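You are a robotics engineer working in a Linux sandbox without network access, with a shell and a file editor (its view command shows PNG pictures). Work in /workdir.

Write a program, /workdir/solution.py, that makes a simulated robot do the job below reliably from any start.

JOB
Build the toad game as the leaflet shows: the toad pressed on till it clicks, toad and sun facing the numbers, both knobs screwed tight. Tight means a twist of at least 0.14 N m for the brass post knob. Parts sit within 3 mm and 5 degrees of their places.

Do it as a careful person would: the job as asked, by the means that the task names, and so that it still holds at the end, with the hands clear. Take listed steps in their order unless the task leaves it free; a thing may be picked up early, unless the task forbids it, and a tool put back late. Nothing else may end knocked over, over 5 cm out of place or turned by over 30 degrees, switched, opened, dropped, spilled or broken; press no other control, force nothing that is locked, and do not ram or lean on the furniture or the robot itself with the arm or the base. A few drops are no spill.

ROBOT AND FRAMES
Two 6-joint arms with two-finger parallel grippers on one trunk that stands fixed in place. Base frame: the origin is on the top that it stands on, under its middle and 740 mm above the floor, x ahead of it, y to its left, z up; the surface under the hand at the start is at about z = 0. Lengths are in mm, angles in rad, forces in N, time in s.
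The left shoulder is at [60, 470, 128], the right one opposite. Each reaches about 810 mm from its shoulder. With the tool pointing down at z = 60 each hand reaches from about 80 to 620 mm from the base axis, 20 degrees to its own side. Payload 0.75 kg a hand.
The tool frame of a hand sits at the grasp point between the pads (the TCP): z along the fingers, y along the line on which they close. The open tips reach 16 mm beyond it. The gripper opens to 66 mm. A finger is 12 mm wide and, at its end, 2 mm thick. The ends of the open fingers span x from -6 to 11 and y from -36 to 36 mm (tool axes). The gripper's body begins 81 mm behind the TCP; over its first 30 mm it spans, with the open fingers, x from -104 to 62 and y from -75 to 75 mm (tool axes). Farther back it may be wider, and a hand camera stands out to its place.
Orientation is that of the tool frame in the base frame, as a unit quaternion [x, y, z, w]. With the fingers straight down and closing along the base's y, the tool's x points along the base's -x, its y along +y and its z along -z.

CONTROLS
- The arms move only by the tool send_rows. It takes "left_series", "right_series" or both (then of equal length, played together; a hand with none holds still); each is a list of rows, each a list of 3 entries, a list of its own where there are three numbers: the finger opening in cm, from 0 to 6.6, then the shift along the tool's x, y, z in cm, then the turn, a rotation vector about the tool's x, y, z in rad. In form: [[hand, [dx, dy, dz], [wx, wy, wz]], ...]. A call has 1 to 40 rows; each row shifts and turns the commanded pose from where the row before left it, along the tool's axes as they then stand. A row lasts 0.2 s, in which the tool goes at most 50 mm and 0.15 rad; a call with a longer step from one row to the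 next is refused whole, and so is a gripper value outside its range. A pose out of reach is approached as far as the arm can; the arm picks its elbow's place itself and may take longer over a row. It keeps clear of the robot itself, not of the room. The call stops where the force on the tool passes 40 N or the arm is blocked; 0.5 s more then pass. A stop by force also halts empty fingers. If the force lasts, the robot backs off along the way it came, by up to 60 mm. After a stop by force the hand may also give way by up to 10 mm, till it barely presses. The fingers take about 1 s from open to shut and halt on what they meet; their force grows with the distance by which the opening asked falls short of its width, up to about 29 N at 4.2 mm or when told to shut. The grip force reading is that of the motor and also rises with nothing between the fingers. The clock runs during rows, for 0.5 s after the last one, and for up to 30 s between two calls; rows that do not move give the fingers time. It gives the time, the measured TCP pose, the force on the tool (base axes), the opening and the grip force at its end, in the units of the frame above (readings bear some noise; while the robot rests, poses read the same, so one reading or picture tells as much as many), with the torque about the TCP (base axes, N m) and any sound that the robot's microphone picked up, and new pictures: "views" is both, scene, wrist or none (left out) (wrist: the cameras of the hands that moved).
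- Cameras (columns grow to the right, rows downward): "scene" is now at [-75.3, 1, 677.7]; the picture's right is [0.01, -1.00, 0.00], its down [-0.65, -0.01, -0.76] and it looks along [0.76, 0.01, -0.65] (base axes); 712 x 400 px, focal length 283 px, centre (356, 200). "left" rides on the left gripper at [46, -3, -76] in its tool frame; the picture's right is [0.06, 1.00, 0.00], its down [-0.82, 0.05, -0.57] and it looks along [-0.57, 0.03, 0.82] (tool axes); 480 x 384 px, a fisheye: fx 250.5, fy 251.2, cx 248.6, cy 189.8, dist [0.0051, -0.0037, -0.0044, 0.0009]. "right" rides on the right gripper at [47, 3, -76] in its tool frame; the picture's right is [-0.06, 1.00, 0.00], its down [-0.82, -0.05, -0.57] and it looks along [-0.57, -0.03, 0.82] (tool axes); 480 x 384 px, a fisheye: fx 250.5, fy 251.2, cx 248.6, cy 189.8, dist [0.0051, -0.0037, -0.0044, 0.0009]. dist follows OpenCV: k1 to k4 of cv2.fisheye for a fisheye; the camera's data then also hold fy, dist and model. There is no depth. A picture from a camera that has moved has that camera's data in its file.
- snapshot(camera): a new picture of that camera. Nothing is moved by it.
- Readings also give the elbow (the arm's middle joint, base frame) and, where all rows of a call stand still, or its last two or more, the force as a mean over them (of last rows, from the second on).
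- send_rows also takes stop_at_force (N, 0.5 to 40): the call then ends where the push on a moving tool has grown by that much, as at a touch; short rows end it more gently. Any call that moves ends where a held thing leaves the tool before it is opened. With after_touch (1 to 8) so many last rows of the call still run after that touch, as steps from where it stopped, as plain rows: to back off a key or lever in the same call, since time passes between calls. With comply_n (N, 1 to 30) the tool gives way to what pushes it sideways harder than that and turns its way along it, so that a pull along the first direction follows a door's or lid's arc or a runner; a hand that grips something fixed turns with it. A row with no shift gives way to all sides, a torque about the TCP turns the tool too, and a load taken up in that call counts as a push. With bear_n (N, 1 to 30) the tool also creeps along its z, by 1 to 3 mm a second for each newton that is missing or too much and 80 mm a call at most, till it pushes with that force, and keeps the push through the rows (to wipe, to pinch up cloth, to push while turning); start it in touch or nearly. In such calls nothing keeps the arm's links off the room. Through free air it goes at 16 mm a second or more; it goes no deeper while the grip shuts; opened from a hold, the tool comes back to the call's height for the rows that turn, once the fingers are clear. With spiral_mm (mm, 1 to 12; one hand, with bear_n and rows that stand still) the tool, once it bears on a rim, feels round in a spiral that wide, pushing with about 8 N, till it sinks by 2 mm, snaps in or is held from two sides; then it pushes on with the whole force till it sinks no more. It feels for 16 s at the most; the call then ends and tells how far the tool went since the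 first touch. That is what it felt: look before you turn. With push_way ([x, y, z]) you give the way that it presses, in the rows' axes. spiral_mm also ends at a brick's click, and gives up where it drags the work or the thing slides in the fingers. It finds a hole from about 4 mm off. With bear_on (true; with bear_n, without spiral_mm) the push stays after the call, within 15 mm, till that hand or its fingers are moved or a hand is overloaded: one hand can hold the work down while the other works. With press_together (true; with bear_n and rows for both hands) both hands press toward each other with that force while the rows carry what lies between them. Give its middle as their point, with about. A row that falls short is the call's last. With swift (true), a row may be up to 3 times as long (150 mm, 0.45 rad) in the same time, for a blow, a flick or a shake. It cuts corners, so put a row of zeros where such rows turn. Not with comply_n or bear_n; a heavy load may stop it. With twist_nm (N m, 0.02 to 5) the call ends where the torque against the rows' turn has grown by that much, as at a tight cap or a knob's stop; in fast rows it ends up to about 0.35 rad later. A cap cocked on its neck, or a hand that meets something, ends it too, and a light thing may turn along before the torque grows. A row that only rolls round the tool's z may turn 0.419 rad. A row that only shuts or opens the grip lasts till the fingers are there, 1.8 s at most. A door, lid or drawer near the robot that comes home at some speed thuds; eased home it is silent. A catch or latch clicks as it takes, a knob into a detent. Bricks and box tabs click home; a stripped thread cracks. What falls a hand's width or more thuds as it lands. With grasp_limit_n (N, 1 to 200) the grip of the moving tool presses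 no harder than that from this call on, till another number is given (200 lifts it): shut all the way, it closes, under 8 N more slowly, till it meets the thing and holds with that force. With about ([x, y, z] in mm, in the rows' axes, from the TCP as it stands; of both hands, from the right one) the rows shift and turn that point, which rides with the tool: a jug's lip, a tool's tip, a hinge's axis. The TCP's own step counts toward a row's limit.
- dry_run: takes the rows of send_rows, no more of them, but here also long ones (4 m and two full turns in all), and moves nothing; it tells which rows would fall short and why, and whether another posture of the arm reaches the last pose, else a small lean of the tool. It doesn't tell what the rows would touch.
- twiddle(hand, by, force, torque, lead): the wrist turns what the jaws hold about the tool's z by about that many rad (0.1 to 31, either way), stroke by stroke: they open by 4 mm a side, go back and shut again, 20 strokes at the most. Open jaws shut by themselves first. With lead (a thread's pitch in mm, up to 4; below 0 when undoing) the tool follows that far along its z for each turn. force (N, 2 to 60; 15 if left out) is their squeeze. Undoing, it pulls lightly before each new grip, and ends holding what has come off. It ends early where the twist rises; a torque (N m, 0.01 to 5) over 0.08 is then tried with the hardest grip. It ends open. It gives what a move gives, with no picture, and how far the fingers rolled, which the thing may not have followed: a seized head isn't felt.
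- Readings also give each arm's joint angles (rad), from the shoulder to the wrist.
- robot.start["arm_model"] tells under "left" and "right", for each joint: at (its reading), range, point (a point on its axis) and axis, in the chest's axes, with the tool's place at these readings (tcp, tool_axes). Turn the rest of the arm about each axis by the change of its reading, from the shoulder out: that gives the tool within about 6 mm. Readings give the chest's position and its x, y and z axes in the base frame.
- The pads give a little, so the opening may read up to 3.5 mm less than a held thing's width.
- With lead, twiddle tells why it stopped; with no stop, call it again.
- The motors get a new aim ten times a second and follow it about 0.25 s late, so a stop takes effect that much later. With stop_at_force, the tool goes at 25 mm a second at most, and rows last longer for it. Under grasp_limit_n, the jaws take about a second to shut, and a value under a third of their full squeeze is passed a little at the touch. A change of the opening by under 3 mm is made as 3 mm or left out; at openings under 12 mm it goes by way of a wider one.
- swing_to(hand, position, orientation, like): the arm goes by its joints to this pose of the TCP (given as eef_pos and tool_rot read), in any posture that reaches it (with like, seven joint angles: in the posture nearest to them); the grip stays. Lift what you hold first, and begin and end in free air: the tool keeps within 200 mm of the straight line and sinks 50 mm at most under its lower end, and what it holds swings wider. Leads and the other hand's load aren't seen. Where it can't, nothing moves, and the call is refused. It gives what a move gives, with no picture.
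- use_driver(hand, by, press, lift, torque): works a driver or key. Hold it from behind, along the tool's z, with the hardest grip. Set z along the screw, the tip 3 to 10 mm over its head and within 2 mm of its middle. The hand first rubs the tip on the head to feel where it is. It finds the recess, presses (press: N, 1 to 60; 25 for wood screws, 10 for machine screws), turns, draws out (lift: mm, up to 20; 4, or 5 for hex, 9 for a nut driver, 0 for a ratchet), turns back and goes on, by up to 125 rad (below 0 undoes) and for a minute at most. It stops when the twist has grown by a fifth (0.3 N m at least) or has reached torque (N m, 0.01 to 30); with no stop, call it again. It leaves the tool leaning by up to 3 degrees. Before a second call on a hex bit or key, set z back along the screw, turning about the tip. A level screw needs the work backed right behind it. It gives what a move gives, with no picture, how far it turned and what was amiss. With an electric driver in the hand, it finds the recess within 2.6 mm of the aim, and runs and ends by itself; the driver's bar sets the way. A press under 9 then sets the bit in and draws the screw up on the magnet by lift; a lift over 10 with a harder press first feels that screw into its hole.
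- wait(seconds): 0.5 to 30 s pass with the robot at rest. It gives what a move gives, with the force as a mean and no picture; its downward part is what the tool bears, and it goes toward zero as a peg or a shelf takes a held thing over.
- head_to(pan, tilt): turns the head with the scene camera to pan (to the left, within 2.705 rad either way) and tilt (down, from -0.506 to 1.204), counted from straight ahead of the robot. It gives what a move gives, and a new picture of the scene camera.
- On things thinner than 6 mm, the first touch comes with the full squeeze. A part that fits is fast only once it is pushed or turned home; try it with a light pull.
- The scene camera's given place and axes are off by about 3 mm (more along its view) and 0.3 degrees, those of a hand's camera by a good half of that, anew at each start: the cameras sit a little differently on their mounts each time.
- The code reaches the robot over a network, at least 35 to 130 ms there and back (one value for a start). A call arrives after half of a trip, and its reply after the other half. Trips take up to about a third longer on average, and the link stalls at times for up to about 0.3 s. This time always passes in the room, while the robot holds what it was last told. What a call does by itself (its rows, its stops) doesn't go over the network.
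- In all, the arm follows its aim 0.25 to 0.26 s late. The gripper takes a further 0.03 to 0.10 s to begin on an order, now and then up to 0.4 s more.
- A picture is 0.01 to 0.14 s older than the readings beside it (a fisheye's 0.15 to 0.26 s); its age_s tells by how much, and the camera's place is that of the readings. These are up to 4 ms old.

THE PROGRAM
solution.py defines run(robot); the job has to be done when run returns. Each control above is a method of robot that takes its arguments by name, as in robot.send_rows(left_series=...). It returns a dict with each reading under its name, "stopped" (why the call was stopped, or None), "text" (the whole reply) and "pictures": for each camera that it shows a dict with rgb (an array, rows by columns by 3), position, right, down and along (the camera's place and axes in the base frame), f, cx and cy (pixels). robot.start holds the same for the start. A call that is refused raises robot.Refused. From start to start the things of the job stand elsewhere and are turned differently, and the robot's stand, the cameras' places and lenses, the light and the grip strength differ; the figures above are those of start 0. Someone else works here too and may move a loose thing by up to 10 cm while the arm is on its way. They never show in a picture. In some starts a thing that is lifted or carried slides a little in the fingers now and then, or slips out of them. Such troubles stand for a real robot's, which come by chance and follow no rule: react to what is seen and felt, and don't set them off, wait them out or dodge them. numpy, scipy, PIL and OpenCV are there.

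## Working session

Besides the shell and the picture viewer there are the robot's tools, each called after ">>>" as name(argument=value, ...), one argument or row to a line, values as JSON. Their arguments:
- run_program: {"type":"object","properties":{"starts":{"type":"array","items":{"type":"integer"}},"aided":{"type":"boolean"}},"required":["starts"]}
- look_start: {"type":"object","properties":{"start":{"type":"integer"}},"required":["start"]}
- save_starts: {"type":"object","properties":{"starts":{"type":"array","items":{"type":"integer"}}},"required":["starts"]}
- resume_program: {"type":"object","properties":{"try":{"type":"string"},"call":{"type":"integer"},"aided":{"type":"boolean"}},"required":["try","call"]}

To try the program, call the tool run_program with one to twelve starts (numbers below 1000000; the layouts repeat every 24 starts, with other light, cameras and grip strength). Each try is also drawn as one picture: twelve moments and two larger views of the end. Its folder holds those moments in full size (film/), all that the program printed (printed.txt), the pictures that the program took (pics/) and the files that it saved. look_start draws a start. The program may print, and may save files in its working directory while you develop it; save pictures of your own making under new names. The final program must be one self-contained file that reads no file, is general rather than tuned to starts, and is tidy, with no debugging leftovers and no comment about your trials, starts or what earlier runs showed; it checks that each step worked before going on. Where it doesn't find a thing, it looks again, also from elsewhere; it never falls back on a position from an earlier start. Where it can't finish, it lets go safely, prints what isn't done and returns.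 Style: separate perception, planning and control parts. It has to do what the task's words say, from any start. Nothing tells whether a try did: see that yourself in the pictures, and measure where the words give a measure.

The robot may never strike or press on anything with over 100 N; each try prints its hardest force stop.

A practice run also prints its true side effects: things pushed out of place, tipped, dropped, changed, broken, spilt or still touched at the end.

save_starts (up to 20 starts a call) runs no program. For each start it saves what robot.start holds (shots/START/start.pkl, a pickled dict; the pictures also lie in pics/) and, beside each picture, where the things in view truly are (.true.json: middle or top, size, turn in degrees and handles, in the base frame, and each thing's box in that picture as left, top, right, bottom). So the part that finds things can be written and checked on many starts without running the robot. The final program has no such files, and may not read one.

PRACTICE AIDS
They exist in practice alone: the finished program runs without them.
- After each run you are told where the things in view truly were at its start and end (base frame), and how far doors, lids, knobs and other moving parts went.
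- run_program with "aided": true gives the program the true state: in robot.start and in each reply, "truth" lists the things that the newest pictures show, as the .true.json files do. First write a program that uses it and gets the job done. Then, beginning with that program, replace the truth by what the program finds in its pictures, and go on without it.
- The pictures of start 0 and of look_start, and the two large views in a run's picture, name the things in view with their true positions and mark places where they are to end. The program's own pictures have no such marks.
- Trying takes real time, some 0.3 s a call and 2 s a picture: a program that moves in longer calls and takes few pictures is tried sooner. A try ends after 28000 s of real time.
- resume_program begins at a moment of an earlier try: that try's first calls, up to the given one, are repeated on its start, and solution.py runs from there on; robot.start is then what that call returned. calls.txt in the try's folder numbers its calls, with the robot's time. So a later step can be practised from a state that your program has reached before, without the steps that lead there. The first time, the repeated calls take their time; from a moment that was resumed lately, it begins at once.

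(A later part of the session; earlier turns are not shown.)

```bash
cd /workdir; cat tools/sim.py; cat tools/mv.py; cat tools/x_drop.py; cat tools/hook.py
```

```text
# kinematic stand-in for the robot: tests planning and control flow without vision
exec(open('/workdir/tools/mv.py').read())
class Kin:
    class Refused(Exception): pass
    def __init__(s,n):
        s.start=pickle.load(open(f'/workdir/shots/{n}/start.pkl','rb')); s.sides=('left','right'); s.t=0; s.n=0; s.pics=0
        s.L={h:Linkage(np.add(s.start['chest position'],s.start['arm_model'][h]['point'][1])) for h in s.sides}
        s.cmd={h:tool_of(s.start,h) for h in s.sides}; s.q={h:s.L[h].joints(s.cmd[h],False) for h in s.sides}; s.w={h:66.0 for h in s.sides}; s.width={h:23.8 for h in s.sides}; s.twist=0; s.turns=0
    def go(s,h):
        q=s.L[h].joints(s.cmd[h],False); a=Arm.__new__(Arm); a.linkage=s.L[h]; a.bias=0; sag,fr=a.lags(q); q=q+sag; s.q[h]=np.clip(s.q[h],q-fr,q+fr)
        if np.any(s.q[h]<JOINT_LOW-0.12) or np.any(s.q[h]>JOINT_HIGH+0.12): s.bad.add('%s %s'%(h,np.round(s.q[h],1)))
    bad=set()
    def reply(s,text='',stopped=None):
        r=dict(text=text,stopped=stopped,t=s.t); s.n+=1
        for h in s.sides:
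            T=s.L[h].tool(s.q[h]); r.update({h+'_eef_pos':T[:3,3],h+'_tool_rot':Rotation.from_matrix(T[:3,:3]).as_quat(),h+'_grip_width':s.w[h],h+'_force':[0,0,-12],h+'_ft_torque':-s.twist*T[:3,2]})
        return r
    def wait(s,seconds): s.t+=seconds; return s.reply()
    def head_to(s,**k): return s.reply()
    def swing_to(s,hand,position,orientation,like): s.cmd[hand]=pose(Rotation.from_quat(orientation).as_matrix(),position); s.go(hand); s.t+=1; return s.reply()
    def send_rows(s,left_series=None,right_series=None,**k):
        for h,rows in zip(s.sides,(left_series,right_series)):
            for w,d,r in rows or ():
                assert norm(d)<=5 and norm(r)<=(0.15 if norm(d)+norm(r[:2])>0 else 0.419) and 0<=w<=6.6,(w,d,r)
                s.cmd[h]=s.cmd[h]@step_pose(np.r_[np.multiply(d,10),r]); s.go(h); s.w[h]=10*w if w else s.width[h]
        s.t+=0.5+0.2*len(left_series or right_series); stop=None
        if 'twist_nm' in k:
            s.turns+=1
            if s.turns%10 in (9,0): stop='twist'; s.twist=0.3
        return s.reply('heard: snap' if 'bear_n' in k else '',stop)
def world(n):
    R=Kin(n); st=Station(R,Scene()); J=Job(st,Planner(st.scene,st.arms)); DEV['J']=J; R.bad=set()
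    J.scene.things=[Thing(k,T) for k,T,tilt in layout(n)]
    for t in J.scene.things:
        if t.kind not in FURNITURE+('leaflet',):
            o=[u for u in J.scene.all('board tray','deck tray') if np.all(np.abs(apply(inv(u.T),t.middle)[:2])<(127,147))]
            if o: t.pass_to(o[0],SETTLED)
    J.parts=J.scene.all(*[s.kind for s in STEPS]); J.site=J.planner.work_site()
    for s in STEPS: J.open_places[s.kind]=J.open_places[s.kind][:len(J.scene.all(s.kind))]
    return J,R
def _look(s,arm=None):
    s.robot.pics+=1; s.robot.t+=1; arm=arm or s.arms[0]
    return View(arm.picture,arm.chain+[arm.mount],[t.as_now() for t in s.scene.things],arm.blind(),arm.free)
Station.look=_look; Scene.refine=lambda *a,**k:[]; Scene.evidence=staticmethod(lambda *a:(0.9,0.9)); Scene.locate=lambda *a,**k:(0.9,0.9); Scene.find_near=lambda *a:True
wrap_method(Fitter,'take',before=lambda s,th,hold:s.station.robot.width.update({hold.arm.side:hold.grasp.width}))
wrap_method(Fastener,'stroke',lambda r,s,arm,k,spot,gently:k.put(spot.T@shift(z=1)))
wrap_method(Fitter,'check_seat',before=lambda s,th,spot:th.put(spot.T))
RNG=np.random.default_rng(int(os.environ.get('SEED',0)))
def _jolt(r,s,th,hold):
    g=th.carrier.link; g.set(g.T@step_pose(RNG.normal(size=6)*np.r_[1.2,0.2,1.5,0.5*DEG,(3 if th.kind in SMALL else 1.5)*DEG,0.5*DEG]))
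wrap_method(Fitter,'take',_jolt)
OUT=[]
def note(x): OUT.append(x); V and builtins.print('   ',x,flush=True)
V=False; G['print']=lambda *a:note('!!'+' '.join(map(str,a)))
wrap_method(Planner,'next_pull',lambda r,s,goal:note('pull%d/c%.0f'%(len(r[0]),s.crowding(r[0]).max())))
wrap_method(Fitter,'take',before=lambda s,th,hold:note('%s:%s%s'%(th.kind[:4],hold.arm.side[0].upper(),'h' if th.held else '')+(' '+G2(hold.grasp)+P(th.T) if V else '')))
wrap_method(Fitter,'observe',lambda r,s,*a,**k:len(r)<1+k.get('count',2) and note('views%d'%len(r)))
wrap_method(Fastener,'screw',lambda r,s,k,spot:0)
wrap_method(Planner,'roll_room',lambda r,s,arm,*a:min(r[0]+r[1],9)<4 and note('room%.1f'%(r[0]+r[1])))
Job.ATTEMPTS=2
def whole(n,only=None):
    J,R=world(n); OUT.clear(); t0=time.time()
    try:
        J.persist(J.set_cabinet)
        for step in STEPS if only is None else ():
            J.take_step(step)
        J.clear_hands()
    except Trouble as e: note('STOP')
    builtins.print(n,np.round(J.site[:2,3]),' '.join(OUT),'| calls',R.n+R.pics,'pics',R.pics,'t %.0f cpu %.0f'%(R.t,time.time()-t0),list(R.bad)[:3] or '',flush=True)
    return J
if __name__=='__main__':
    V='v' in sys.argv
    for n in [int(a) for a in sys.argv[1:] if a.isdigit()]: whole(n,'drag' if 'drag' in sys.argv else None)
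import glob
for _f in sorted(glob.glob('/workdir/src/*.py'))+['/workdir/tools/hook.py']: exec(compile(open(_f).read(),_f,'exec'))
def tool_of(st,h): return pose(Rotation.from_quat(st[h+'_tool_rot']).as_matrix(),st[h+'_eef_pos'])
def onplane(pic,T,px,axis,val):
    r=pic.rays(px)@T[:3,:3].T; t=(val-T[axis,3])/r[...,axis]; return T[:3,3]+t[...,None]*r
def gridded(pic,s=2,roi=None,gamma=0.5,step=20):
    x0,y0,w,h=roi or (0,0,pic.width,pic.height)
    im=(255*(pic.rgb[y0:y0+h,x0:x0+w,::-1]/255.)**gamma).astype(np.uint8); im=cv2.resize(im,None,fx=s,fy=s,interpolation=cv2.INTER_CUBIC)
    for x in range(-(-x0//step)*step,x0+w,step):
        cv2.putText(im,str(x),(int((x-x0+.5)*s)-10,10),0,0.33,(0,255,255),1)
        for y in range(-(-y0//step)*step,y0+h,step): cv2.circle(im,(int((x-x0+.5)*s),int((y-y0+.5)*s)),1,(0,0,255),-1)
    for y in range(-(-y0//step)*step,y0+h,step): cv2.putText(im,str(y),(0,int((y-y0+.5)*s)+4),0,0.33,(0,255,255),1)
    return im
def rectify(v,T,a,b,axes='xz',at=0.0,s=4,gamma=.7,step=10):
    A,B=np.meshgrid(np.arange(a[0],a[1],1/s),np.arange(b[1],b[0],-1/s)); Q=np.full(A.shape+(3,),float(at)); Q[...,'xyz'.index(axes[0])]=A; Q[...,'xyz'.index(axes[1])]=B
    im=cv2.remap(v.picture.rgb[:,:,::-1].copy(),v.pixels(apply(T,Q)).astype(np.float32),None,cv2.INTER_CUBIC); im=(255*(im/255.)**gamma).astype(np.uint8)
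    for x in range(int(np.ceil(a[0]/step))*step,a[1],step):
        for y in range(int(np.ceil(b[0]/step))*step,b[1],step): cv2.circle(im,(int((x-a[0])*s),int((b[1]-y)*s)),2 if x%(5*step)==0 and y%(5*step)==0 else 1,(255,0,0) if x==0 or y==0 else (0,255,0),-1)
    return im
def zoom(v,thing,size=110,s=3,gamma=.75,lines=True,items=None):
    u=v.pixels(thing.middle if hasattr(thing,'middle') else thing)
    return draw(v,s,gamma,(u[0]-size/2,u[1]-size/2,size,size),(items or [thing]) if lines else [])
def truth_poses(things):
    out=[]
    for t in things:
        k=KN.get(t['name']) or ('board tray' if t['centre'][1]>0 else 'deck tray'); sh=SHAPES[k]; c=t['centre']
        T=flat(c[0],c[1],t['yaw']*DEG,t['foot_top_z'][0])@shift(-sh.centre[0],-sh.centre[1])
        out.append((k,T,t['tilt']))
    return out
def layout(s):
    th={}
    for n in (s%24,s%24+24):
      for f in glob.glob(f'/workdir/shots/{n}/pics/000_*.true.json'):
        for t in json.load(open(f))['things']:
            if not any(k[0]==t['name'] and norm(np.subtract(k[1],t['centre']))<4 for k in th): th[(t['name'],tuple(t['centre']))]=t
    out=truth_poses(th.values()); ks=[o[0] for o in out]; get=lambda k:[o[1] for o in out if o[0]==k][0]
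    if 'board tray' not in ks: out.append(('board tray',get('sun board')@shift(0,-122,-5),0))
    if 'deck tray' not in ks: out.append(('deck tray',get('deck')@shift(0,-50,-23),0))
    if 'leaflet' not in ks: out.append(('leaflet',flat(200,0,90*DEG),0))
    return out
class Fake:
    Refused=Exception
    def __init__(s,n): s.start=pickle.load(open(f'/workdir/shots/{n}/start.pkl','rb'))
    def snapshot(s,camera): return s.start
def bundle(pairs,free,build,Pm,names,spreads,sd=2.0):
    from scipy.spatial import cKDTree
    col={l:6*k for k,l in enumerate(free)}; n=6*len(free); N=n+len(names); P0=dict(Pm)
    stiff=np.concatenate([np.r_[np.broadcast_to(mm,3),np.broadcast_to(dg,3)*DEG] for mm,dg in free.values()])**-2.0
    for sp in spreads:
        sh=build(Pm); Dp=[]
        for k in names:
            Q=dict(Pm); Q[k]+=0.01; s2=build(Q); d,j=cKDTree(s2.point).query(sh.point); dd=(s2.point[j]-sh.point)/0.01; dd[d>0.05]=0; Dp.append(dd)
        Dp=np.array(Dp); H=np.diag(np.r_[stiff,np.full(len(names),sd**-2)]); g=np.r_[stiff*np.concatenate([step_between(l.T,l.home) for l in free]),[(P0[k]-Pm[k])/sd**2 for k in names]]; ee=[]
        for v,it,tag in pairs:
            if tag: it.shape=sh
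        for v,it,tag in pairs:
            m=EdgeMatch(v,it)
            if not len(m.points): continue
            m.seek(math.ceil(2.5*sp)); miss,share,local=m.residuals(sp); cam=v.T
            pull=np.einsum('ni,nij->nj',m.normal,v.picture.slopes(local))@cam[:3,:3].T
            Jm=np.zeros((len(miss),N)); link_slopes(it.chain,1,apply(cam,local),pull,col,Jm); link_slopes(v.chain,-1,apply(cam,local),pull,col,Jm)
            if tag: Jm[:,n:]=np.einsum('knj,nj->nk',Dp[:,m.index],pull@it.T[:3,:3]); ee.append(support([m]))
            W=Jm.T*(share*m.extent/(10*sp**2)); H+=W@Jm; g+=W@miss
        C=np.linalg.inv(H); st=C@g
        for l,k in col.items(): l.T=l.T@step_pose(st[k:k+6])
        for k,d in zip(names,st[n:]): Pm[k]+=float(d)
    sh=build(Pm)
    for v,it,tag in pairs:
        if tag: it.shape=sh
    print('support %.2f'%np.mean(ee),' '.join('%s=%.2f(%.2f)'%(k,Pm[k],s) for k,s in zip(names,np.sqrt(np.diag(C)[n:]))))
verbose(); Job.ATTEMPTS=8
PLANS=[('divider','toad','side board'),('deck','bridge','sun board'),('divider','wheel','knob'),('toad','sun board','side board'),('deck','wheel','side board'),('bridge','knob','sun board')]
DROP={}
_lift=Fitter.lift
def lift_and_drop(s,arm):
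    _lift(s,arm); th=arm.load
    if th.kind in DROP['kinds']:
        DROP['kinds'].remove(th.kind); r=DROP['rng']; d=np.r_[r.uniform(-14,14,2),r.uniform(0,15)]
        log('DROP',th.kind,np.round(d)); s.glide_to(arm,moved(arm.T,d)); s.station.set_fingers([arm],min(arm.opening+10,OPEN))
        s.station.order('wait',seconds=1.0); s.station.set_fingers([arm],0)
        log('DROP not noticed',arm.opening)
Fitter.lift=lift_and_drop
@guarded
def run(robot):
    seed=int(abs(np.sum(robot.start['left_joint angles'])*1e3+robot.start['left_eef_pos'][0]*10)); DROP['rng']=np.random.default_rng(seed)
    DROP['kinds']=list(PLANS[seed%6]); print('drops',DROP['kinds'])
    finish(fresh(robot))
# ---- development hooks
import builtins,pickle,time,sys,io,os,glob,json,traceback
np.set_printoptions(suppress=True,precision=2,linewidth=200)
G=globals(); DEV=dict(robot=None,calls=0,t=0.0,t0=time.time(),n=0,truth={},log=None)
def log(*a):
    if DEV['log'] is None: DEV['log']=open('log.txt','a') if DEV['robot'] is not None else sys.stdout
    builtins.print('[%d %.0f %.0f]'%(DEV['calls'],DEV['t'],time.time()-DEV['t0']),*a,file=DEV['log'],flush=True)
class Pk(pickle.Pickler):
    def persistent_id(s,o):
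        if isinstance(o,type) and G.get(o.__name__) is o and o.__module__==Scene.__module__: return ('g',o.__name__)
        if isinstance(o,Shape):
            for k,v in SHAPES.items():
                if v is o: return ('s',k)
            if o is TRUNK_SHAPE: return ('g','TRUNK_SHAPE')
            if o is UPPER_ARM_SHAPE: return ('g','UPPER_ARM_SHAPE')
            if o is FOREARM_SHAPE: return ('g','FOREARM_SHAPE')
            if len(o.solids)==9: return ('h',int(round(2*np.abs(o.solids[0].corners[:,1]).min())))
        if isinstance(o,Proxy): return ('r',)
class Upk(pickle.Unpickler):
    def persistent_load(s,p):
        return G[p[1]] if p[0]=='g' else SHAPES[p[1]] if p[0]=='s' else hand_shape(p[1]) if p[0]=='h' else DEV['robot']
def _pic_get(s): d=dict(s.__dict__); d['_maps']={}; d.pop('tone'); return d
def _pic_set(s,d): s.__dict__.update(d); s.tone=cv2.GaussianBlur(np.sqrt(s.rgb.astype(np.float32)/255+0.02),(0,0),0.6)
Picture.__getstate__=_pic_get; Picture.__setstate__=_pic_set
def _view_get(s): d=dict(s.__dict__); d['blind']=(np.packbits(s.blind>0),s.blind.shape); return d
def _view_set(s,d): s.__dict__.update(d); s.blind=np.unpackbits(d['blind'][0])[:np.prod(d['blind'][1])].reshape(d['blind'][1])
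View.__getstate__=_view_get; View.__setstate__=_view_set
def _arm_get(s): d=dict(s.__dict__); d['_blinds']={}; return d
Arm.__getstate__=_arm_get
def dump(name,o):
    with open(name+'.pkl','wb') as f: Pk(f).dump(o)
def load(name):
    with open(name if name.endswith('.pkl') else name+'.pkl','rb') as f: return Upk(f).load()
KN={'toad game cabinet':'cabinet','cream sun board':'sun board','red side board':'side board','pale divider':'divider','green deck':'deck','yellow paddle wheel':'wheel','chrome bridge':'bridge','brass toad':'toad','brass post knob':'knob','toad game leaflet':'leaflet'}
class Proxy:
    def __init__(s,r): s._r=r; s.start=r.start; s.Refused=r.Refused; DEV['robot']=s; s.last=r.start
    def __getattr__(s,name):
        f=getattr(s._r,name)
        def call(**k):
            DEV['calls']+=1
            try: r=f(**k)
            except s.Refused as e: log('REFUSED',name,str(e)[:200]); raise
            s.last=r
            if name=='swing_to' and r['t']-DEV['t']>1.6: log('slow swing %.1f'%(r['t']-DEV['t']))
            if 't' in r: DEV['t']=r['t']
            if r.get('truth'): DEV['truth']=r['truth']
            if r.get('stopped') or name in('twiddle',) or any(w in r.get('text','').lower() for w in('heard',)): log('REPLY',name,r.get('stopped'),'|',[l for l in r['text'].split('\n') if not l.startswith(('left_','right_','chest','head','t:'))])
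            return r
        return call
def draw(view,s=2,gamma=0.75,roi=None,items=None,col=(0,255,255),blind=False):
    im=(255*(view.picture.rgb[:,:,::-1]/255.)**gamma).astype(np.uint8)
    if blind: im[view.blind>0,2]+=40
    im=cv2.resize(im,None,fx=s,fy=s,interpolation=cv2.INTER_CUBIC)
    for it in items if items is not None else [i for i in view.items if isinstance(i,Thing)]:
        idx,_=view.edges(it); u=np.round((view.pixels(apply(it.T,it.shape.point[idx]))+0.5)*s-0.5).astype(int)
        u=u[(u[:,0]>=0)&(u[:,1]>=0)&(u[:,0]<im.shape[1]-1)&(u[:,1]<im.shape[0]-1)]
        for dx in range(1+(s>3)):
            for dy in range(1+(s>3)): im[u[:,1]+dy,u[:,0]+dx]=col
    if roi is not None:
        x,y,w,h=[int(v) for v in roi]; o=np.zeros((h*s,w*s,3),np.uint8); x=max(x,0);y=max(y,0); c=im[y*s:(y+h)*s,x*s:(x+w)*s]; o[:c.shape[0],:c.shape[1]]=c; im=o
    return im
def montage(ims,cols,f='/workdir/view/a.png',labels=None):
    h=max(i.shape[0] for i in ims); w=max(i.shape[1] for i in ims); rows=(len(ims)+cols-1)//cols
    M=np.zeros((rows*h,cols*w,3),np.uint8)
    for k,i in enumerate(ims):
        M[k//cols*h:k//cols*h+i.shape[0],k%cols*w:k%cols*w+i.shape[1]]=i
        if labels: cv2.putText(M,str(labels[k]),(k%cols*w+4,k//cols*h+14),cv2.FONT_HERSHEY_SIMPLEX,0.5,(0,255,0),1)
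    cv2.imwrite(f,M)
def P(T): return '(%.1f %.1f %.1f | %.1f %.1f %.1f)'%(*T[:3,3],*Rotation.from_matrix(T[:3,:3]).as_euler('xyz',degrees=True))
def S(step): return '(%.2f %.2f %.2f | %.2f %.2f %.2f)'%(*step[:3],*(step[3:]/DEG))
def wrap_method(cls,name,after=None,before=None):
    f=cls.__dict__[name]; static=isinstance(f,staticmethod); f=f.__func__ if static else f
    def g(*a,**k):
        if before: before(*a,**k)
        r=f(*a,**k)
        if after: after(r,*a,**k)
        return r
    setattr(cls,name,staticmethod(g) if static else g)
def true_of(thing):
    c=[t for t in DEV['truth'].get('things',[]) if KN.get(t['name'],'tray') in thing.kind] if isinstance(DEV['truth'],dict) else [t for t in DEV['truth'] if KN.get(t['name'],'tray') in thing.kind]
    return min(c,key=lambda t:norm(np.subtract(t['centre'],thing.middle))) if c else None
def resume(robot,path):
    robot=Proxy(robot); J=load('/workdir/runs/'+path); DEV['calls']=int(path.split('/c')[-1]); DEV['t']=robot.start['t']
    if not isinstance(J,Job):
        J.station.__dict__.setdefault('sounds',''); J=Job(J.station,J.planner); J.parts=J.scene.all(*[s.kind for s in STEPS]); J.site=J.scene.one('cabinet').T
    DEV['J']=J
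    for t in J.scene.things+J.parts:
        t.__dict__.setdefault('failed_grasps',[])
        if t.held: t.carrier.__dict__.setdefault('troubles',0)
    J.planner.__dict__.setdefault('random',np.random.default_rng(0))
    for a in J.station.arms:
        if 'bias' not in a.__dict__: a.__dict__.pop('lags',0); a.bias=np.zeros(6)
        a.__dict__.setdefault('tare',np.eye(4)); a.note(robot.start)
    return J
def fresh(robot):
    st=Station(Proxy(robot),Scene()); DEV['J']=Job(st,Planner(st.scene,st.arms)); return DEV['J']
def truth():
    t=DEV['truth']; return t.get('things',[]) if isinstance(t,dict) else t
def TR(*kinds):
    for th in DEV['J'].scene.all(*kinds):
        t=true_of(th)
        if t: log('  true',th.kind,t['centre'],t['yaw'],t['tilt'],t['foot_top_z'],'believed',P(th.T),np.round(th.middle))
def mark(J): dump('c%d'%DEV['calls'],J); log('CHECKPOINT')
PICS=[]
def shot(v,label='',thing=None,size=None):
    im=draw(v,2,items=[i for i in v.items if isinstance(i,Thing) and i.kind!='leaflet']); cv2.putText(im,'%d %s'%(DEV['calls'],label),(4,16),0,0.55,(0,255,0),1); cv2.imwrite('v%03d.png'%DEV['calls'],im)
DEPTH={'divider':48,'deck':48,'toad':12,'wheel':10,'bridge':9,'sun board':40,'side board':40,'knob':12.5}

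def MS(spot,th):
    d=spot.misses(th); return 'x %.1f..%.1f y %.1f..%.1f z %.1f..%.1f'%tuple(np.c_[d.min(0),d.max(0)].ravel())
def G2(g): return 'pad%s lean%.0f w%.0f'%(np.round(apply(g.pose,PAD)).astype(int),math.degrees(math.acos(np.clip(-g.pose[2,2],-1,1))),g.width)
CUR={}
def verbose():
    G['print']=lambda *a:(log('PRINT',*a),sys.stdout.write('[%d] '%DEV['calls']+' '.join(map(str,a))+'\n'))
    wrap_method(Router,'route',lambda r,s,*a:log('ROUTE',s.thing.kind,r.hold.arm.side,r.way,'%.1f'%r.cost,G2(r.hold.grasp),P(r.target),r.taker and G2(r.taker.grasp)))
    wrap_method(Fitter,'insert',before=lambda s,th,spot,lips:CUR.update(spot=spot),after=lambda r,s,th,spot,lips:log('INSERTED',th.kind,MS(spot,th)))
    wrap_method(Fitter,'watch',before=lambda s,th,*a:CUR.update(pre=MS(CUR['spot'],th)),after=lambda r,s,th,*a:log('watch',CUR['pre'],'|',MS(CUR['spot'],th),np.round(s.scene.evidence(r[-2:],th),2)))
    wrap_method(Fitter,'observe',lambda r,s,th,spot,*a,**k:log('observed',len(r),MS(spot,th),S(step_between(shift(*PAD),th.carrier.link.T)),spot.base and np.round(s.scene.evidence(r,spot.base),2)))
    wrap_method(Fitter,'lower',lambda r,s,th,T,*a,**k:log('lowered',S(step_between(T,th.carrier.arm.T)),th.carrier.arm.force))
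    wrap_method(Fitter,'check_sight',lambda r,s,th,views:(log('sight',th.kind,r,np.round(s.scene.evidence(views,th),2),P(th.T),MS(CUR['spot'],th) if CUR.get('seat') else ''),r or TR(th.kind)))
    wrap_method(Fitter,'check_seat',before=lambda *a:CUR.update(seat=1),after=lambda r,s,th,spot:(CUR.update(seat=0),TR(th.kind,'cabinet')))
    wrap_method(Scene,'find_in_hand',before=lambda s,th,v:CUR.update(ih=th.in_hand),after=lambda r,s,th,v:log('in hand',S(step_between(CUR['ih'],th.in_hand))))
    wrap_method(Scene,'search',lambda r,s,th,views,*a:log('search',th.kind,r,P(th.T),np.round(s.evidence(views,th),2)))
    wrap_method(Scene,'find_near',lambda r,s,th,view:log('find_near',th.kind,r,P(th.T),np.round(s.evidence([view],th),2)))
    wrap_method(Planner,'next_pull',lambda r,s,goal:log('pull',len(r[0]),P(r[0][-1]),'goal',P(goal),'crowd %.0f'%s.crowding(r[0]).max(),[P(g) for g in r[1]]))
    wrap_method(Hauler,'haul',lambda r,s,track:(log('hauled',P(s.scene.one('cabinet').T),[a.opening for a in s.arms]),TR('cabinet')))
    wrap_method(Planner,'free_spot',lambda r,s,arm:log('free spot',P(r.T)))
    wrap_method(Scout,'check_table',lambda r,s:log('table',[(t.kind,np.round(s.scene.evidence([VIEWS[-1][1]],t)[0],2).item()) for t in s.scene.all(*FURNITURE,'leaflet')]))
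    wrap_method(Fastener,'stroke',lambda r,s,arm,k,spot,gently:(log('stroke',r,'%.1f'%spot.misses(k)[0,2],gently),TR('knob')))
    wrap_method(Fastener,'tighten',lambda r,s,arm,k:log('tighten',r,'%.2f'%arm.twist))
    wrap_method(Station,'settle',lambda r,s,arm,T,*a,**k:r>1.5*k.get('tolerance',.5) and log('settle miss',arm.side,'%.1f'%r,np.round(arm.T[:3,3]-T[:3,3],1),arm.force,'q',np.round(arm.posture,2),'dq',np.round(1e3*(arm.posture-arm.posture_for(T))),'bias',np.round(1e3*arm.bias)))
    def _fol(r,s,paths,pace=32.0,*a,**k):
        if pace==3.0: arm=list(paths)[0]; log('slow follow rise %.1f'%(arm.T[2,3]-CUR['z']),arm.force)
    wrap_method(Station,'follow',_fol,before=lambda s,paths,*a,**k:CUR.update(z=list(paths)[0].T[2,3]))
    wrap_method(Router,'any_hold',lambda r,s:log('TIGHT',r and (r.arm.side,G2(r.grasp))))
    wrap_method(Job,'survey',lambda r,s:TR(*SHAPES))
    wrap_method(Job,'persist',before=lambda s,action,*a:(log('=====',action.__name__,a and a[0].kind),action.__name__!='survey' and mark(s)))
    wrap_method(Station,'set_fingers',lambda r,s,arms,o:log('fingers',o,[a.opening for a in arms]) if o==0 else 0)
    def keep(r,s,*a): VIEWS.append((DEV['calls'],r)); flush(3)
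    wrap_method(Station,'look',keep)
VIEWS=[]
def flush(n=0):
    while len(VIEWS)>n:
        c,v=VIEWS.pop(0); dump('v%03d'%c,v); cv2.imwrite('v%03d.png'%c,LAST.pop(id(v)) if id(v) in LAST else v.picture.rgb[:,:,::-1])
LAST={}
def _rf(r,s,views,*a,**k):
    for c,v in VIEWS:
        if any(v is w for w in views):
            im=draw(v,2,items=[i for i in v.items if isinstance(i,Thing) and i.kind!='leaflet']); cv2.putText(im,str(c),(4,16),0,0.55,(0,255,0),1); LAST[id(v)]=im
wrap_method(Scene,'refine',_rf)
def guarded(f):
    def run(robot):
        try: f(robot)
        except Exception: log(traceback.format_exc()[-900:]); print('CRASH'); mark(DEV['J'])
        finally: flush()
    return run
def finish(J,skip=False):
    try:
        if not skip: J.build()
        else:
            for step in STEPS:
                if J.open_places[step.kind] and (step.kind!='toad' or not any(k.middle[1]>100 for k in J.scene.all('knob'))): J.take_step(step)
                while J.open_places[step.kind]: J.persist(J.build_in,step)
    except Trouble as e: print('Stopped',e)
    J.persist(J.clear_hands); print('open',{k:len(v) for k,v in J.open_places.items() if v},'calls',DEV['calls'],'t %.0f'%DEV['t'],'real %.0f'%(time.time()-DEV['t0']))
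def pin_all(sc):
    for st in STEPS[:7]:
        for t in sc.all(st.kind):
            if t.carrier is not None and getattr(t.carrier,'kind','')==st.base:
                b=sc.one(st.base); t.pin(Spot(b,b.T@min(st.places,key=lambda p:norm(p[:3,3]-t.link.T[:3,3]))))
```

```bash
cd /workdir; cat src/f_planner.py; cat src/e_kinematics.py
```

```text
def edge_information(view, item):
    """What a view would tell of an item's pose: 6 x 6, for shifts and for turns times its radius."""
    index, extent = view.edges(item)
    shape = item.shape
    sight = shape.point[index] - apply(inv(item.T), view.T[:3, 3])
    across = unit(np.cross(shape.direction[index], sight))
    rows = np.c_[across, np.cross(shape.point[index] - shape.centre, across) / shape.radius]
    rows *= view.picture.focal[0] / np.linalg.norm(sight, axis=1)[:, None]
    return rows.T @ (rows * extent[:, None]) / 10


POST_OPENING, POST_RISE, BACK_OFF, LIFT = 44.0, 55.0, 50.0, 25.0
# How far a hand that holds a thing otherwise than planned may seem to reach into what it sets it on.
GRAZE = 2.5


def glide(A, B, swing=None, spacing=12.0):
    """Upright poses from A to B; the yaw changes by `swing`, or else the short way."""
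    swing = wrap(yaw_of(B) - yaw_of(A)) if swing is None else swing
    count = math.ceil(max(norm(B[:2, 3] - A[:2, 3]), 170 * abs(swing)) / spacing) + 1
    poses = turn(EZ, yaw_of(A) + np.linspace(0, swing, count))
    poses[:, :2, 3] = np.linspace(A[:2, 3], B[:2, 3], count)
    return poses


def leading(flags):
    """How many of the flags along the last axis are true before the first false one."""
    return np.cumprod(flags, axis=-1).sum(-1)


class Planner:
    """Chooses postures, paths and grasps for the arms among the things of the scene."""
    GAZE, PULL_COST = 17 * DEG, 3.0

    def __init__(self, scene, arms):
        self.scene, self.arms, self.random = scene, arms, np.random.default_rng(0)

    def other(self, arm):
        return self.arms[arm is self.arms[0]]

    def obstacles(self, arm=None, without=(), later=()):
        """The trunk and what stands on the table; with an arm, also the other arm and its load, now and in later postures."""
        placed = [(TRUNK_SHAPE, np.eye(4))] + [(thing.shape, thing.T) for thing in self.scene.things if not thing.held and thing not in without]
        if arm is None:
            return Obstacles(placed)
        other = self.other(arm)
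        figure = other.figure(without)
        return Obstacles(placed, np.vstack([np.c_[figure.centres(q), figure.radii] for q in (other.posture, *later)]))

    def path(self, arm, goal):
        figure, obstacles = arm.figure(), self.obstacles(arm)
        return plan_path(figure, obstacles, arm.posture, goal) if obstacles.clearance(figure, goal)[0] > -2 else None

    def elbow_room(self, arm, poses):
        """The least free space between the arms when one has its tool at some poses."""
        other, postures = self.other(arm), np.array([arm.posture_for(T) for T in poses])
        mine, theirs = arm.figure(), other.figure()
        return min(np.min(cdist(centres, theirs.centres(other.posture)) - theirs.radii - mine.radii[:, None]) for centres in mine.centres(postures))

    def rise(self, arm):
        """By how much a hand has to go straight up for what it holds to be clear."""
        heights, obstacles = span(LIFT, 85, 5), self.obstacles()
        load = apply(arm.load.T, shape_balls(arm.load.shape)[:, :3])
        gaps = obstacles.gaps(load + heights[:, None, None] * EZ, 0.0).min(1)
        return heights[np.argmax(np.minimum(gaps, 7))]

    def roll_room(self, arm, thing, opening):
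        """How far a hand that is round a thing can turn back, and on, about its own axis."""
        angles = arm.linkage.signs[5] * np.outer((-1, 1), span(0.1, 5.6, 0.1)).ravel()
        postures = arm.posture_for(moved(arm.T, 12 * EZ)) + np.outer(angles, np.eye(6)[5])
        free = self.obstacles(arm, [thing]).clearance(Figure(arm.linkage, opening), postures) > 6
        return 0.1 * np.maximum(leading((free & (np.sign(angles) * postures[:, 5] < 2.65)).reshape(2, -1)), 1)

    def has_room(self, arm, T):
        """Whether an arm gets to a pose without touching anything but with its load."""
        posture = arm.posture_for(T)
        within = np.all((posture > JOINT_LOW - 0.05) & (posture < JOINT_HIGH + 0.05))
        return within and self.obstacles().clearance(Figure(arm.linkage, arm.opening), arm.linkage.joints(T, limited=False))[0] > -2 * GRAZE

    def gazes(self, arm, target, distances, lowest_deg, later=()):
        """Postures, clear of everything, in which the hand's camera has a point in the open part of its picture."""
        cameras = combos(pose(position=target), turns(EZ, 24), turns(EY, 13, 90 + lowest_deg, 180), turns(EZ, 30),
                         slide(-EZ, distances), turn(EX, -self.GAZE))
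        postures = arm.linkage.joints(cameras @ inv(arm.mount.T))
        postures = postures[np.isfinite(postures).all(1) & (np.abs(postures[:, 3]) < 1.5)]
        postures = postures[self.random.permutation(len(postures))[:500]]
        return postures[self.obstacles(arm, later=later).clearance(arm.figure(), postures) > 22]

    def prospect(self, arm, posture):
        """The view that the arm's camera would have in a posture."""
        return View(arm.picture, [Link(arm.linkage.tool(posture)), arm.mount], self.scene.things + self.other(arm).items(), arm.blind())

    def viewpoint(self, arm, thing, unlike):
        """A posture from which the arm's camera tells much of a large thing; it differs from others, or else is near."""
        postures = self.gazes(arm, thing.middle, (250, 300), 48)
        if not len(postures):
            raise Trouble(f"the {arm.side} arm has no room to look at the {thing.kind}")
        costs = joint_distance(postures, arm.posture) / 500
        if len(unlike):
            costs = -np.min([np.linalg.norm(postures - q, axis=1) for q in unlike], axis=0) * 3

        def gain(k):
            return np.linalg.slogdet(np.eye(6) + edge_information(self.prospect(arm, postures[k]), thing))[1] / 2 - costs[k]

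        return postures[max(np.argsort(costs[:48])[:12], key=gain)]

    def watch_post(self, arm, thing, target, views, postures, facing):
        """Of some postures, the one on another side of a point than earlier views that adds most to them about a thing;
        if it is to be facing, it is not edge-on to a board."""
        sides = unit(apply(arm.linkage.tool(postures), [arm.mount.T[:3, 3]])[:, 0] - target)
        likeness = np.max([sides @ unit(view.T[:3, 3] - target) for view in views], axis=0)
        if facing and thing.kind in RACKS:
            likeness += 3 * np.maximum(math.sin(25 * DEG) - np.abs(sides @ thing.T[:3, 1]), 0) ** 0.5
        postures = postures[likeness <= max(math.cos(30 * DEG), np.sort(likeness)[:8].max())]
        known = np.eye(6) + sum(edge_information(view, thing) for view in views)

        def gain(posture):
            blur = np.trace(np.linalg.inv(known + edge_information(self.prospect(arm, posture), thing)))
            return -math.log(blur) - joint_distance(posture, arm.posture) / 700

        return max(postures[np.argsort(joint_distance(postures[:150], arm.posture))[:50]], key=gain)

    def watch_posts(self, arm, thing, target, views, count, later):
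        """So many postures from which to look at a thing near a point; the most telling comes last, for the arm stays there."""
        near, posts = 85 + thing.shape.radius * 0.7, []
        choices = (self.gazes(arm, target, near + np.add(extra, (0, 30, 70)), 15, later) for extra in (0, 90, 180))
        postures = next((choice for choice in choices if len(choice) > 3), None)
        while postures is not None and len(posts) < count:
            planned = [self.prospect(arm, post) for post in posts]
            posts.insert(0, self.watch_post(arm, thing, target, views + planned, postures, facing=not posts))
        return posts

    def outlook(self, arm, points):
        """The posture from which the arm's camera sees most of many points of the ground."""
        def seen(posture):
            return np.mean(self.prospect(arm, posture).shows_well(points)) - joint_distance(posture, arm.posture) / 8000

        return max(self.gazes(arm, points.mean(0), (210, 260, 310), 50)[:24], key=seen, default=None)

    def press_post(self, toad):
        """The arm, and the tool's pose on the toad, with which the fingertips best press on its back."""
        tools = pinches(shift(z=44), (90, 270), (-30, -20, 20, 30)) @ shift(z=-7)
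        tools, obstacles, options = tools[tools[:, 1, 2] < 0], self.obstacles(without=[toad]), []
        for arm in self.arms:
            postures = arm.linkage.joints(np.array([toad.T @ shift(z=height) @ tools for height in (0, 35)]))
            usable = np.isfinite(postures).all(axis=(0, 2)) & (obstacles.clearance(Figure(arm.linkage, 24), postures[0]) > 4)
            costs = strain(postures).max(0) + joint_distance(postures[0], arm.posture) / 200
            options += [(cost, arm, tool) for cost, tool in zip(costs[usable], tools[usable])]
        if not options:
            raise Trouble("no hand gets at the toad's back")
        return min(options, key=lambda option: option[0])[1:]

    def free_spot(self, arm):
        """A spot of the bare table, in easy reach and with room all round, on which an arm can set its load down."""
        shape, obstacles = arm.load.shape, self.obstacles(arm)
        laid = shape.laid(pose(arm.load.T[:3, :3])[None])[0]
        poses = combos(grid_poses((260, 560), (-500, 500), 25), turns(EZ, 40), flat(0, 0, yaw_of(laid)) if tilt_of(laid) < 10 * DEG else laid)
        postures = arm.linkage.joints(moved(poses, 12 * EZ) @ inv(arm.load.in_hand))
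        room = obstacles.gaps(apply(poses, shape_balls(shape)[:, :3]), 0.0, table=-np.inf).min(1)
        reach = np.linalg.norm(poses[:, :2, 3] - arm.linkage.shoulder[:2], axis=1)
        merits = room + 5 * np.minimum(obstacles.clearance(arm.figure(), postures), 11) - 3 * strain(postures) - np.abs(reach - 320) / 15
        merits += 3 * self.random.random(len(poses)) - joint_distance(postures, arm.posture) / 150
        return Spot(None, poses[np.argmax(np.nan_to_num(merits, nan=-np.inf))])

    def work_site(self):
        """Where the arms reach all of the cabinet: between the trays, its back to the robot, as near as there is room."""
        y = np.mean([tray.T[1, 3] for tray in self.scene.all("board tray", "deck tray")])
        poses = np.array([flat(x, y, math.pi / 2) for x in span(430, 470, 5)])
        return poses[np.argmax(np.r_[self.crowding(poses[:-1]) <= 12, True])]

    def crowding(self, poses):
        """For poses of the cabinet: how far it would push into the trays, and three times that for other things."""
        worst = np.zeros(len(poses))
        for thing in self.scene.things:
            if thing.kind != "cabinet" and thing.carrier is None:
                tray = thing.kind in FURNITURE
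                points = apply(thing.T, shape_balls(thing.shape)[:, :3] if thing.kind in SMALL else thing.shape.point[::3])
                points = points[(points[:, 2] < STUD_Z) & (np.abs(points[:, 1] - poses[0, 1, 3]) < 300)]
                if len(points):
                    inside = np.min(SHAPES["cabinet"].high[:2] - np.abs(apply(inv(poses), points)[..., :2]), axis=2).max(1)
                    worst += np.maximum(inside + 2, 0) if tray else 3 * np.maximum(inside + 8, 0)
        return worst

    def cabinet_tracks(self, goal):
        """Tracks along which the cabinet may slide to a goal: to a spot with room, round there, and on; by their cost."""
        start, options = self.scene.one("cabinet").T, []
        short = wrap(yaw_of(goal) - yaw_of(start))
        swings = (short, short - math.copysign(2 * math.pi, short))[:1 + (abs(short) > 140 * DEG)]
        for swing, spot in itertools.product(swings, [start, goal, *grid_poses((0, 120), (-45, 45), 15) @ goal]):
            first, last = (flat(*spot[:2, 3], yaw_of(T)) for T in (start, goal))
            track = np.vstack([glide(start, first), glide(first, last, swing)[1:], glide(last, goal)[1:]])
            options.append((self.crowding(track[::2]).max() + 0.25 * len(track) + 0.03 * spot[0, 3], track))
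        return sorted(options, key=lambda option: option[0])

    def post_grips(self, track):
        """Grips on two posts, one for each arm, with which the cabinet can go farthest along a track; and how far."""
        cabinet, choices = self.scene.one("cabinet"), []
        grips = pinches([shift(*post, POST_Z - 20) for post in POSTS], (0, 90, 180, 270), (0, 20, -20, 35, -35))
        carried = [thing for thing in self.scene.things if cabinet.link in thing.chain]
        others, own = self.obstacles(without=carried), Obstacles([(thing.shape, track[0] @ inv(cabinet.T) @ thing.T) for thing in carried])
        for arm in self.arms:
            figure, tools = Figure(arm.linkage, POST_OPENING), track[None] @ grips[:, None]
            postures, above = (arm.linkage.joints(moved(tools, height * EZ)) for height in (0, POST_RISE))
            steady = np.abs(np.diff(postures, axis=1, prepend=postures[:, :1])).max(2) < 0.35
            steady[:, 0] &= np.minimum(own.clearance(figure, postures[:, 0]), own.clearance(figure, above[:, 0])) > 3
            counts = leading(steady & np.isfinite(above).all(2))
            counts = [leading(others.clearance(figure, q[:count]) > 6) for q, count in zip(postures, counts)]
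            choices.append([(count, grip, figure.centres(q[:count]), figure.radii) for count, grip, q in zip(counts, grips, postures) if count > 1])
        best, most = (0, None), 0
        pairs = sorted(itertools.product(*choices), key=lambda pair: -min(pair[0][0], pair[1][0]))
        for (count_a, grip_a, balls_a, radii), (count_b, grip_b, balls_b, _) in pairs:
            lean = 0.5 * (grip_a[2, 2] + grip_b[2, 2] + 2) / (1 - math.cos(20 * DEG))
            if min(count_a, count_b) - lean > most and norm(grip_a[:2, 3] - grip_b[:2, 3]) > 100:
                count = leading([np.min(cdist(a, b) - radii - radii[:, None]) > 12 for a, b in zip(balls_a, balls_b)])
                if count - lean > most:
                    best, most = (count, (grip_a, grip_b)), count - lean
        return best

    def pulls_along(self, track):
        """The pulls, each a stretch and its grips, that take the cabinet along a track; None if it would get stuck."""
        count, grips = self.post_grips(track)
        if count == len(track):
            return [(track, grips)]
        later = self.pulls_along(track[count - 1:]) if count > 3 else None
        return later and [(track[:count], grips), *later]

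    def next_pull(self, goal):
        """The first pull on the cabinet's best way to a goal."""
        best, least = None, math.inf
        for cost, track in self.cabinet_tracks(goal):
            if cost + self.PULL_COST * (best is not None and len(best) - 1) > least:
                break
            pulls = self.pulls_along(track)
            if pulls and cost + self.PULL_COST * len(pulls) < least:
                best, least = pulls, cost + self.PULL_COST * len(pulls)
        if best is None:
            raise Trouble("there is no way to slide the cabinet to its place")
        return best[0]
# =============================================================================
# PLANNING: kinematics, clearance and paths
# =============================================================================
def balls_along(start, end, radius):
    count = math.ceil(norm(np.subtract(end, start)) / (1.1 * radius)) + 1
    return [(*centre, radius) for centre in np.linspace(start, end, count)]


UPPER_BALLS = np.array(balls_along((0, 0, 70), (0, 0, 260), 25) + balls_along((10, 0, 295), UPPER_ARM, 38)
                       + [(x, 20 * side, 287, 24) for x in (20, 44, 68) for side in SIGNS])
FOREARM_BALLS = np.array(balls_along((0, 0, 30), (0, 0, 60), 38) + balls_along((0, 0, 90), (0, 0, 180), 25)
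                         + balls_along((0, 0, 210), (0, 0, 300), 38))
BODY_BALLS = np.array(balls_along((0, 0, -170), (0, 0, -130), 38) + balls_along((3, -52, -97), (3, 52, -97), 29)
                      + [(-78, 0, -126, 34), (-48, 0, -126, 22), (50, 0, -79, 17), (32, 0, -82, 13)])
FINGER_BALLS = np.array([(x, 0.1 * (14 - z) + radius, z, radius) for z, xs, radius in (
    (14, (-2.5, 1.2, 4.8, 8.5), 1.8), (10, (-3.5, 0.7, 4.8, 9), 2.0), (5, (-3.5, 0.7, 4.8, 9), 2.5), (-1, (-4.5, 2.2, 9), 3.4),
    (-8, (-5.5, 2, 9.5), 4.4), (-16, (-7.5, 1.2, 10), 5.6), (-26, (-9.5, 0.5, 10.5), 7.0), (-38, (-12, 0, 12), 8.7),
    (-52, (-15, 1, 17), 10.5), (-68, (-9, 9), 11.5)) for x in xs])


def finger_balls(opening):
    return np.vstack([(FINGER_BALLS + (0, opening / 2, 0, 0)) * (1, side, 1, 1) for side in SIGNS])


@functools.cache
def shape_balls(shape):
    """Points of a shape's skin and edges, far enough apart to be few."""
    points = np.vstack([shape.corners, shape.point, shape.skin])
    _, first = np.unique(np.round(points / max(7.0, shape.radius / 7)), axis=0, return_index=True)
    return np.c_[points[first], np.zeros(len(first))]


class Figure:
    """An arm as balls: links and body with a safety margin, fingers at an opening, and what they hold."""
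    LINK_MARGIN, BODY_MARGIN = 8.0, 3.0

    def __init__(self, linkage, opening, load=None, grip=None):
        self.linkage = linkage
        hand = [BODY_BALLS + (0, 0, 0, self.BODY_MARGIN), finger_balls(opening)]
        if load is not None:
            balls = shape_balls(load)
            hand.append(np.c_[apply(grip, balls[:, :3]), balls[:, 3]])
        margin = (0, 0, 0, self.LINK_MARGIN)
        self.groups = {1: UPPER_BALLS + margin, 2: FOREARM_BALLS + margin, 6: np.vstack(hand)}
        self.radii = np.concatenate([balls[:, 3] for balls in self.groups.values()])

    def centres(self, q):
        frames = self.linkage.frames(q)
        return np.concatenate([apply(frames[k], balls[:, :3]) for k, balls in self.groups.items()], axis=-2)


class Obstacles:
    """The table, shapes at poses as their boxes, and balls."""
    FAR = 40.0

    def __init__(self, placed, balls=None):
        self.groups = [(inv(T), shape, inv(shape.box_poses)) for shape, T in placed]
        self.balls = balls

    def gaps(self, centres, radii, table=0.0):
        """The free space round each ball, told up to FAR; the table is taken to be at a height."""
        points, radii = centres.reshape(-1, 3), np.broadcast_to(radii, centres.shape[:-1]).ravel()
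        gaps = np.minimum(points[:, 2] - table - radii, self.FAR)
        for back, shape, box_backs in self.groups:
            local = apply(back, points)
            outside = np.maximum(np.maximum(shape.low - local, local - shape.high), 0)
            near = np.flatnonzero(np.linalg.norm(outside, axis=1) - radii < gaps)
            if len(near):
                beyond = np.abs(apply(box_backs, local[near])) - shape.box_halves[:, None]
                distance = np.linalg.norm(np.maximum(beyond, 0), axis=2) + np.minimum(beyond.max(2), 0)
                gaps[near] = np.minimum(gaps[near], distance.min(0) - radii[near])
        if self.balls is not None:
            gaps = np.minimum(gaps, (cdist(points, self.balls[:, :3]) - self.balls[:, 3]).min(1) - radii)
        return gaps.reshape(centres.shape[:-1])

    def floor(self, points):
        """The height of the highest surface over or under each point."""
        heights = np.zeros(len(points))
        for back, shape, _ in self.groups:
            tops, down = apply(back, np.c_[points[:, :2], np.full(len(points), 400.0)]), -back[None, :3, 2]
            for solid in shape.solids:
                near = np.flatnonzero(np.linalg.norm(np.cross(tops - solid.centre, down), axis=1) < solid.radius)
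                enter, leave = solid.crossing(tops[near], down)
                local, met = tops[near] + enter[:, None] * down, enter < leave
                for x, y, radius, _, _ in shape.holes:
                    met &= np.hypot(local[:, 0] - x, local[:, 1] - y) > radius
                heights[near[met]] = np.maximum(heights[near[met]], 400 - enter[met])
        return heights

    def clearance(self, figure, qs):
        """The least free space round the figure in each posture; -inf for one that is nan or has the wrist over the shoulder."""
        qs = np.atleast_2d(qs)
        least = np.full(len(qs), -np.inf)
        valid = np.flatnonzero(np.isfinite(qs).all(1) & (Linkage.outreach(qs) > 70))
        for k in range(0, len(valid), 64):
            batch = valid[k:k + 64]
            least[batch] = self.gaps(figure.centres(qs[batch]), figure.radii).min(1)
        return least


def joint_distance(a, b):
    """About how far the arm's farthest point travels between two postures."""
    return np.linalg.norm((a - b) * JOINT_WEIGHT, axis=-1)


def joint_line(a, b, spacing=10.0):
    return np.linspace(a, b, math.ceil(joint_distance(a, b) / spacing) + 2)


def plan_path(figure, obstacles, start, goal, margin=16.0, rounds=400):
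    """Postures from start to goal between which straight joint moves are free; None if none are found.

    The margin fades in from what the two ends have themselves.
    """
    at_start, at_goal = np.minimum(obstacles.clearance(figure, np.array([start, goal])) - 1.0, margin)

    def free(a, b):
        line = joint_line(a, b)
        needed = np.minimum(margin, np.minimum(at_start + 0.12 * joint_distance(line, start), at_goal + 0.12 * joint_distance(line, goal)))
        return all(np.all(obstacles.clearance(figure, line[k::step]) >= needed[k::step]) for k, step in ((2, 4), (0, 4), (1, 2)))

    def raised(q):
        postures = figure.linkage.joints(np.array([moved(figure.linkage.tool(q), h * EZ) for h in (40, 80, 130)]))
        return [p for p in (*postures, q - (0, 0.12, 0, 0, 0, 0), q - (0, 0.3, 0, 0, 0, 0)) if np.isfinite(p).all()]

    if free(start, goal):
        return [start, goal]
    random = np.random.default_rng(0)
    trees = [[[start]], [[goal]]]
    seeds = [q for pair in itertools.zip_longest(raised(start), raised(goal)) for q in pair if q is not None]
    for k in range(rounds):
        spread = np.array([0.3, 0.25, 0.3, 0.4, 0.3, 0.5]) * (1 + k / 100)
        sample = start + random.random() * (goal - start) + spread * random.normal(size=6) - (0, 0.25, 0, 0, 0, 0)
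        sample = seeds[k] if k < len(seeds) else np.clip(sample, JOINT_LOW, JOINT_HIGH)
        if obstacles.clearance(figure, sample)[0] < min(margin, max(at_start, at_goal)):
            continue
        branches = []
        for tree in trees:
            nearest = sorted(tree, key=lambda branch: joint_distance(branch[-1], sample))[:2]
            branches.append(next((branch + [sample] for branch in nearest if free(branch[-1], sample)), None))
            tree += [branches[-1]] if branches[-1] else []
        if all(branches):
            path, k = branches[0] + branches[1][-2::-1], 0
            while k < len(path) - 2:
                if free(path[k], path[k + 2]):
                    del path[k + 1]
                else:
                    k += 1
            return path
    return None
```

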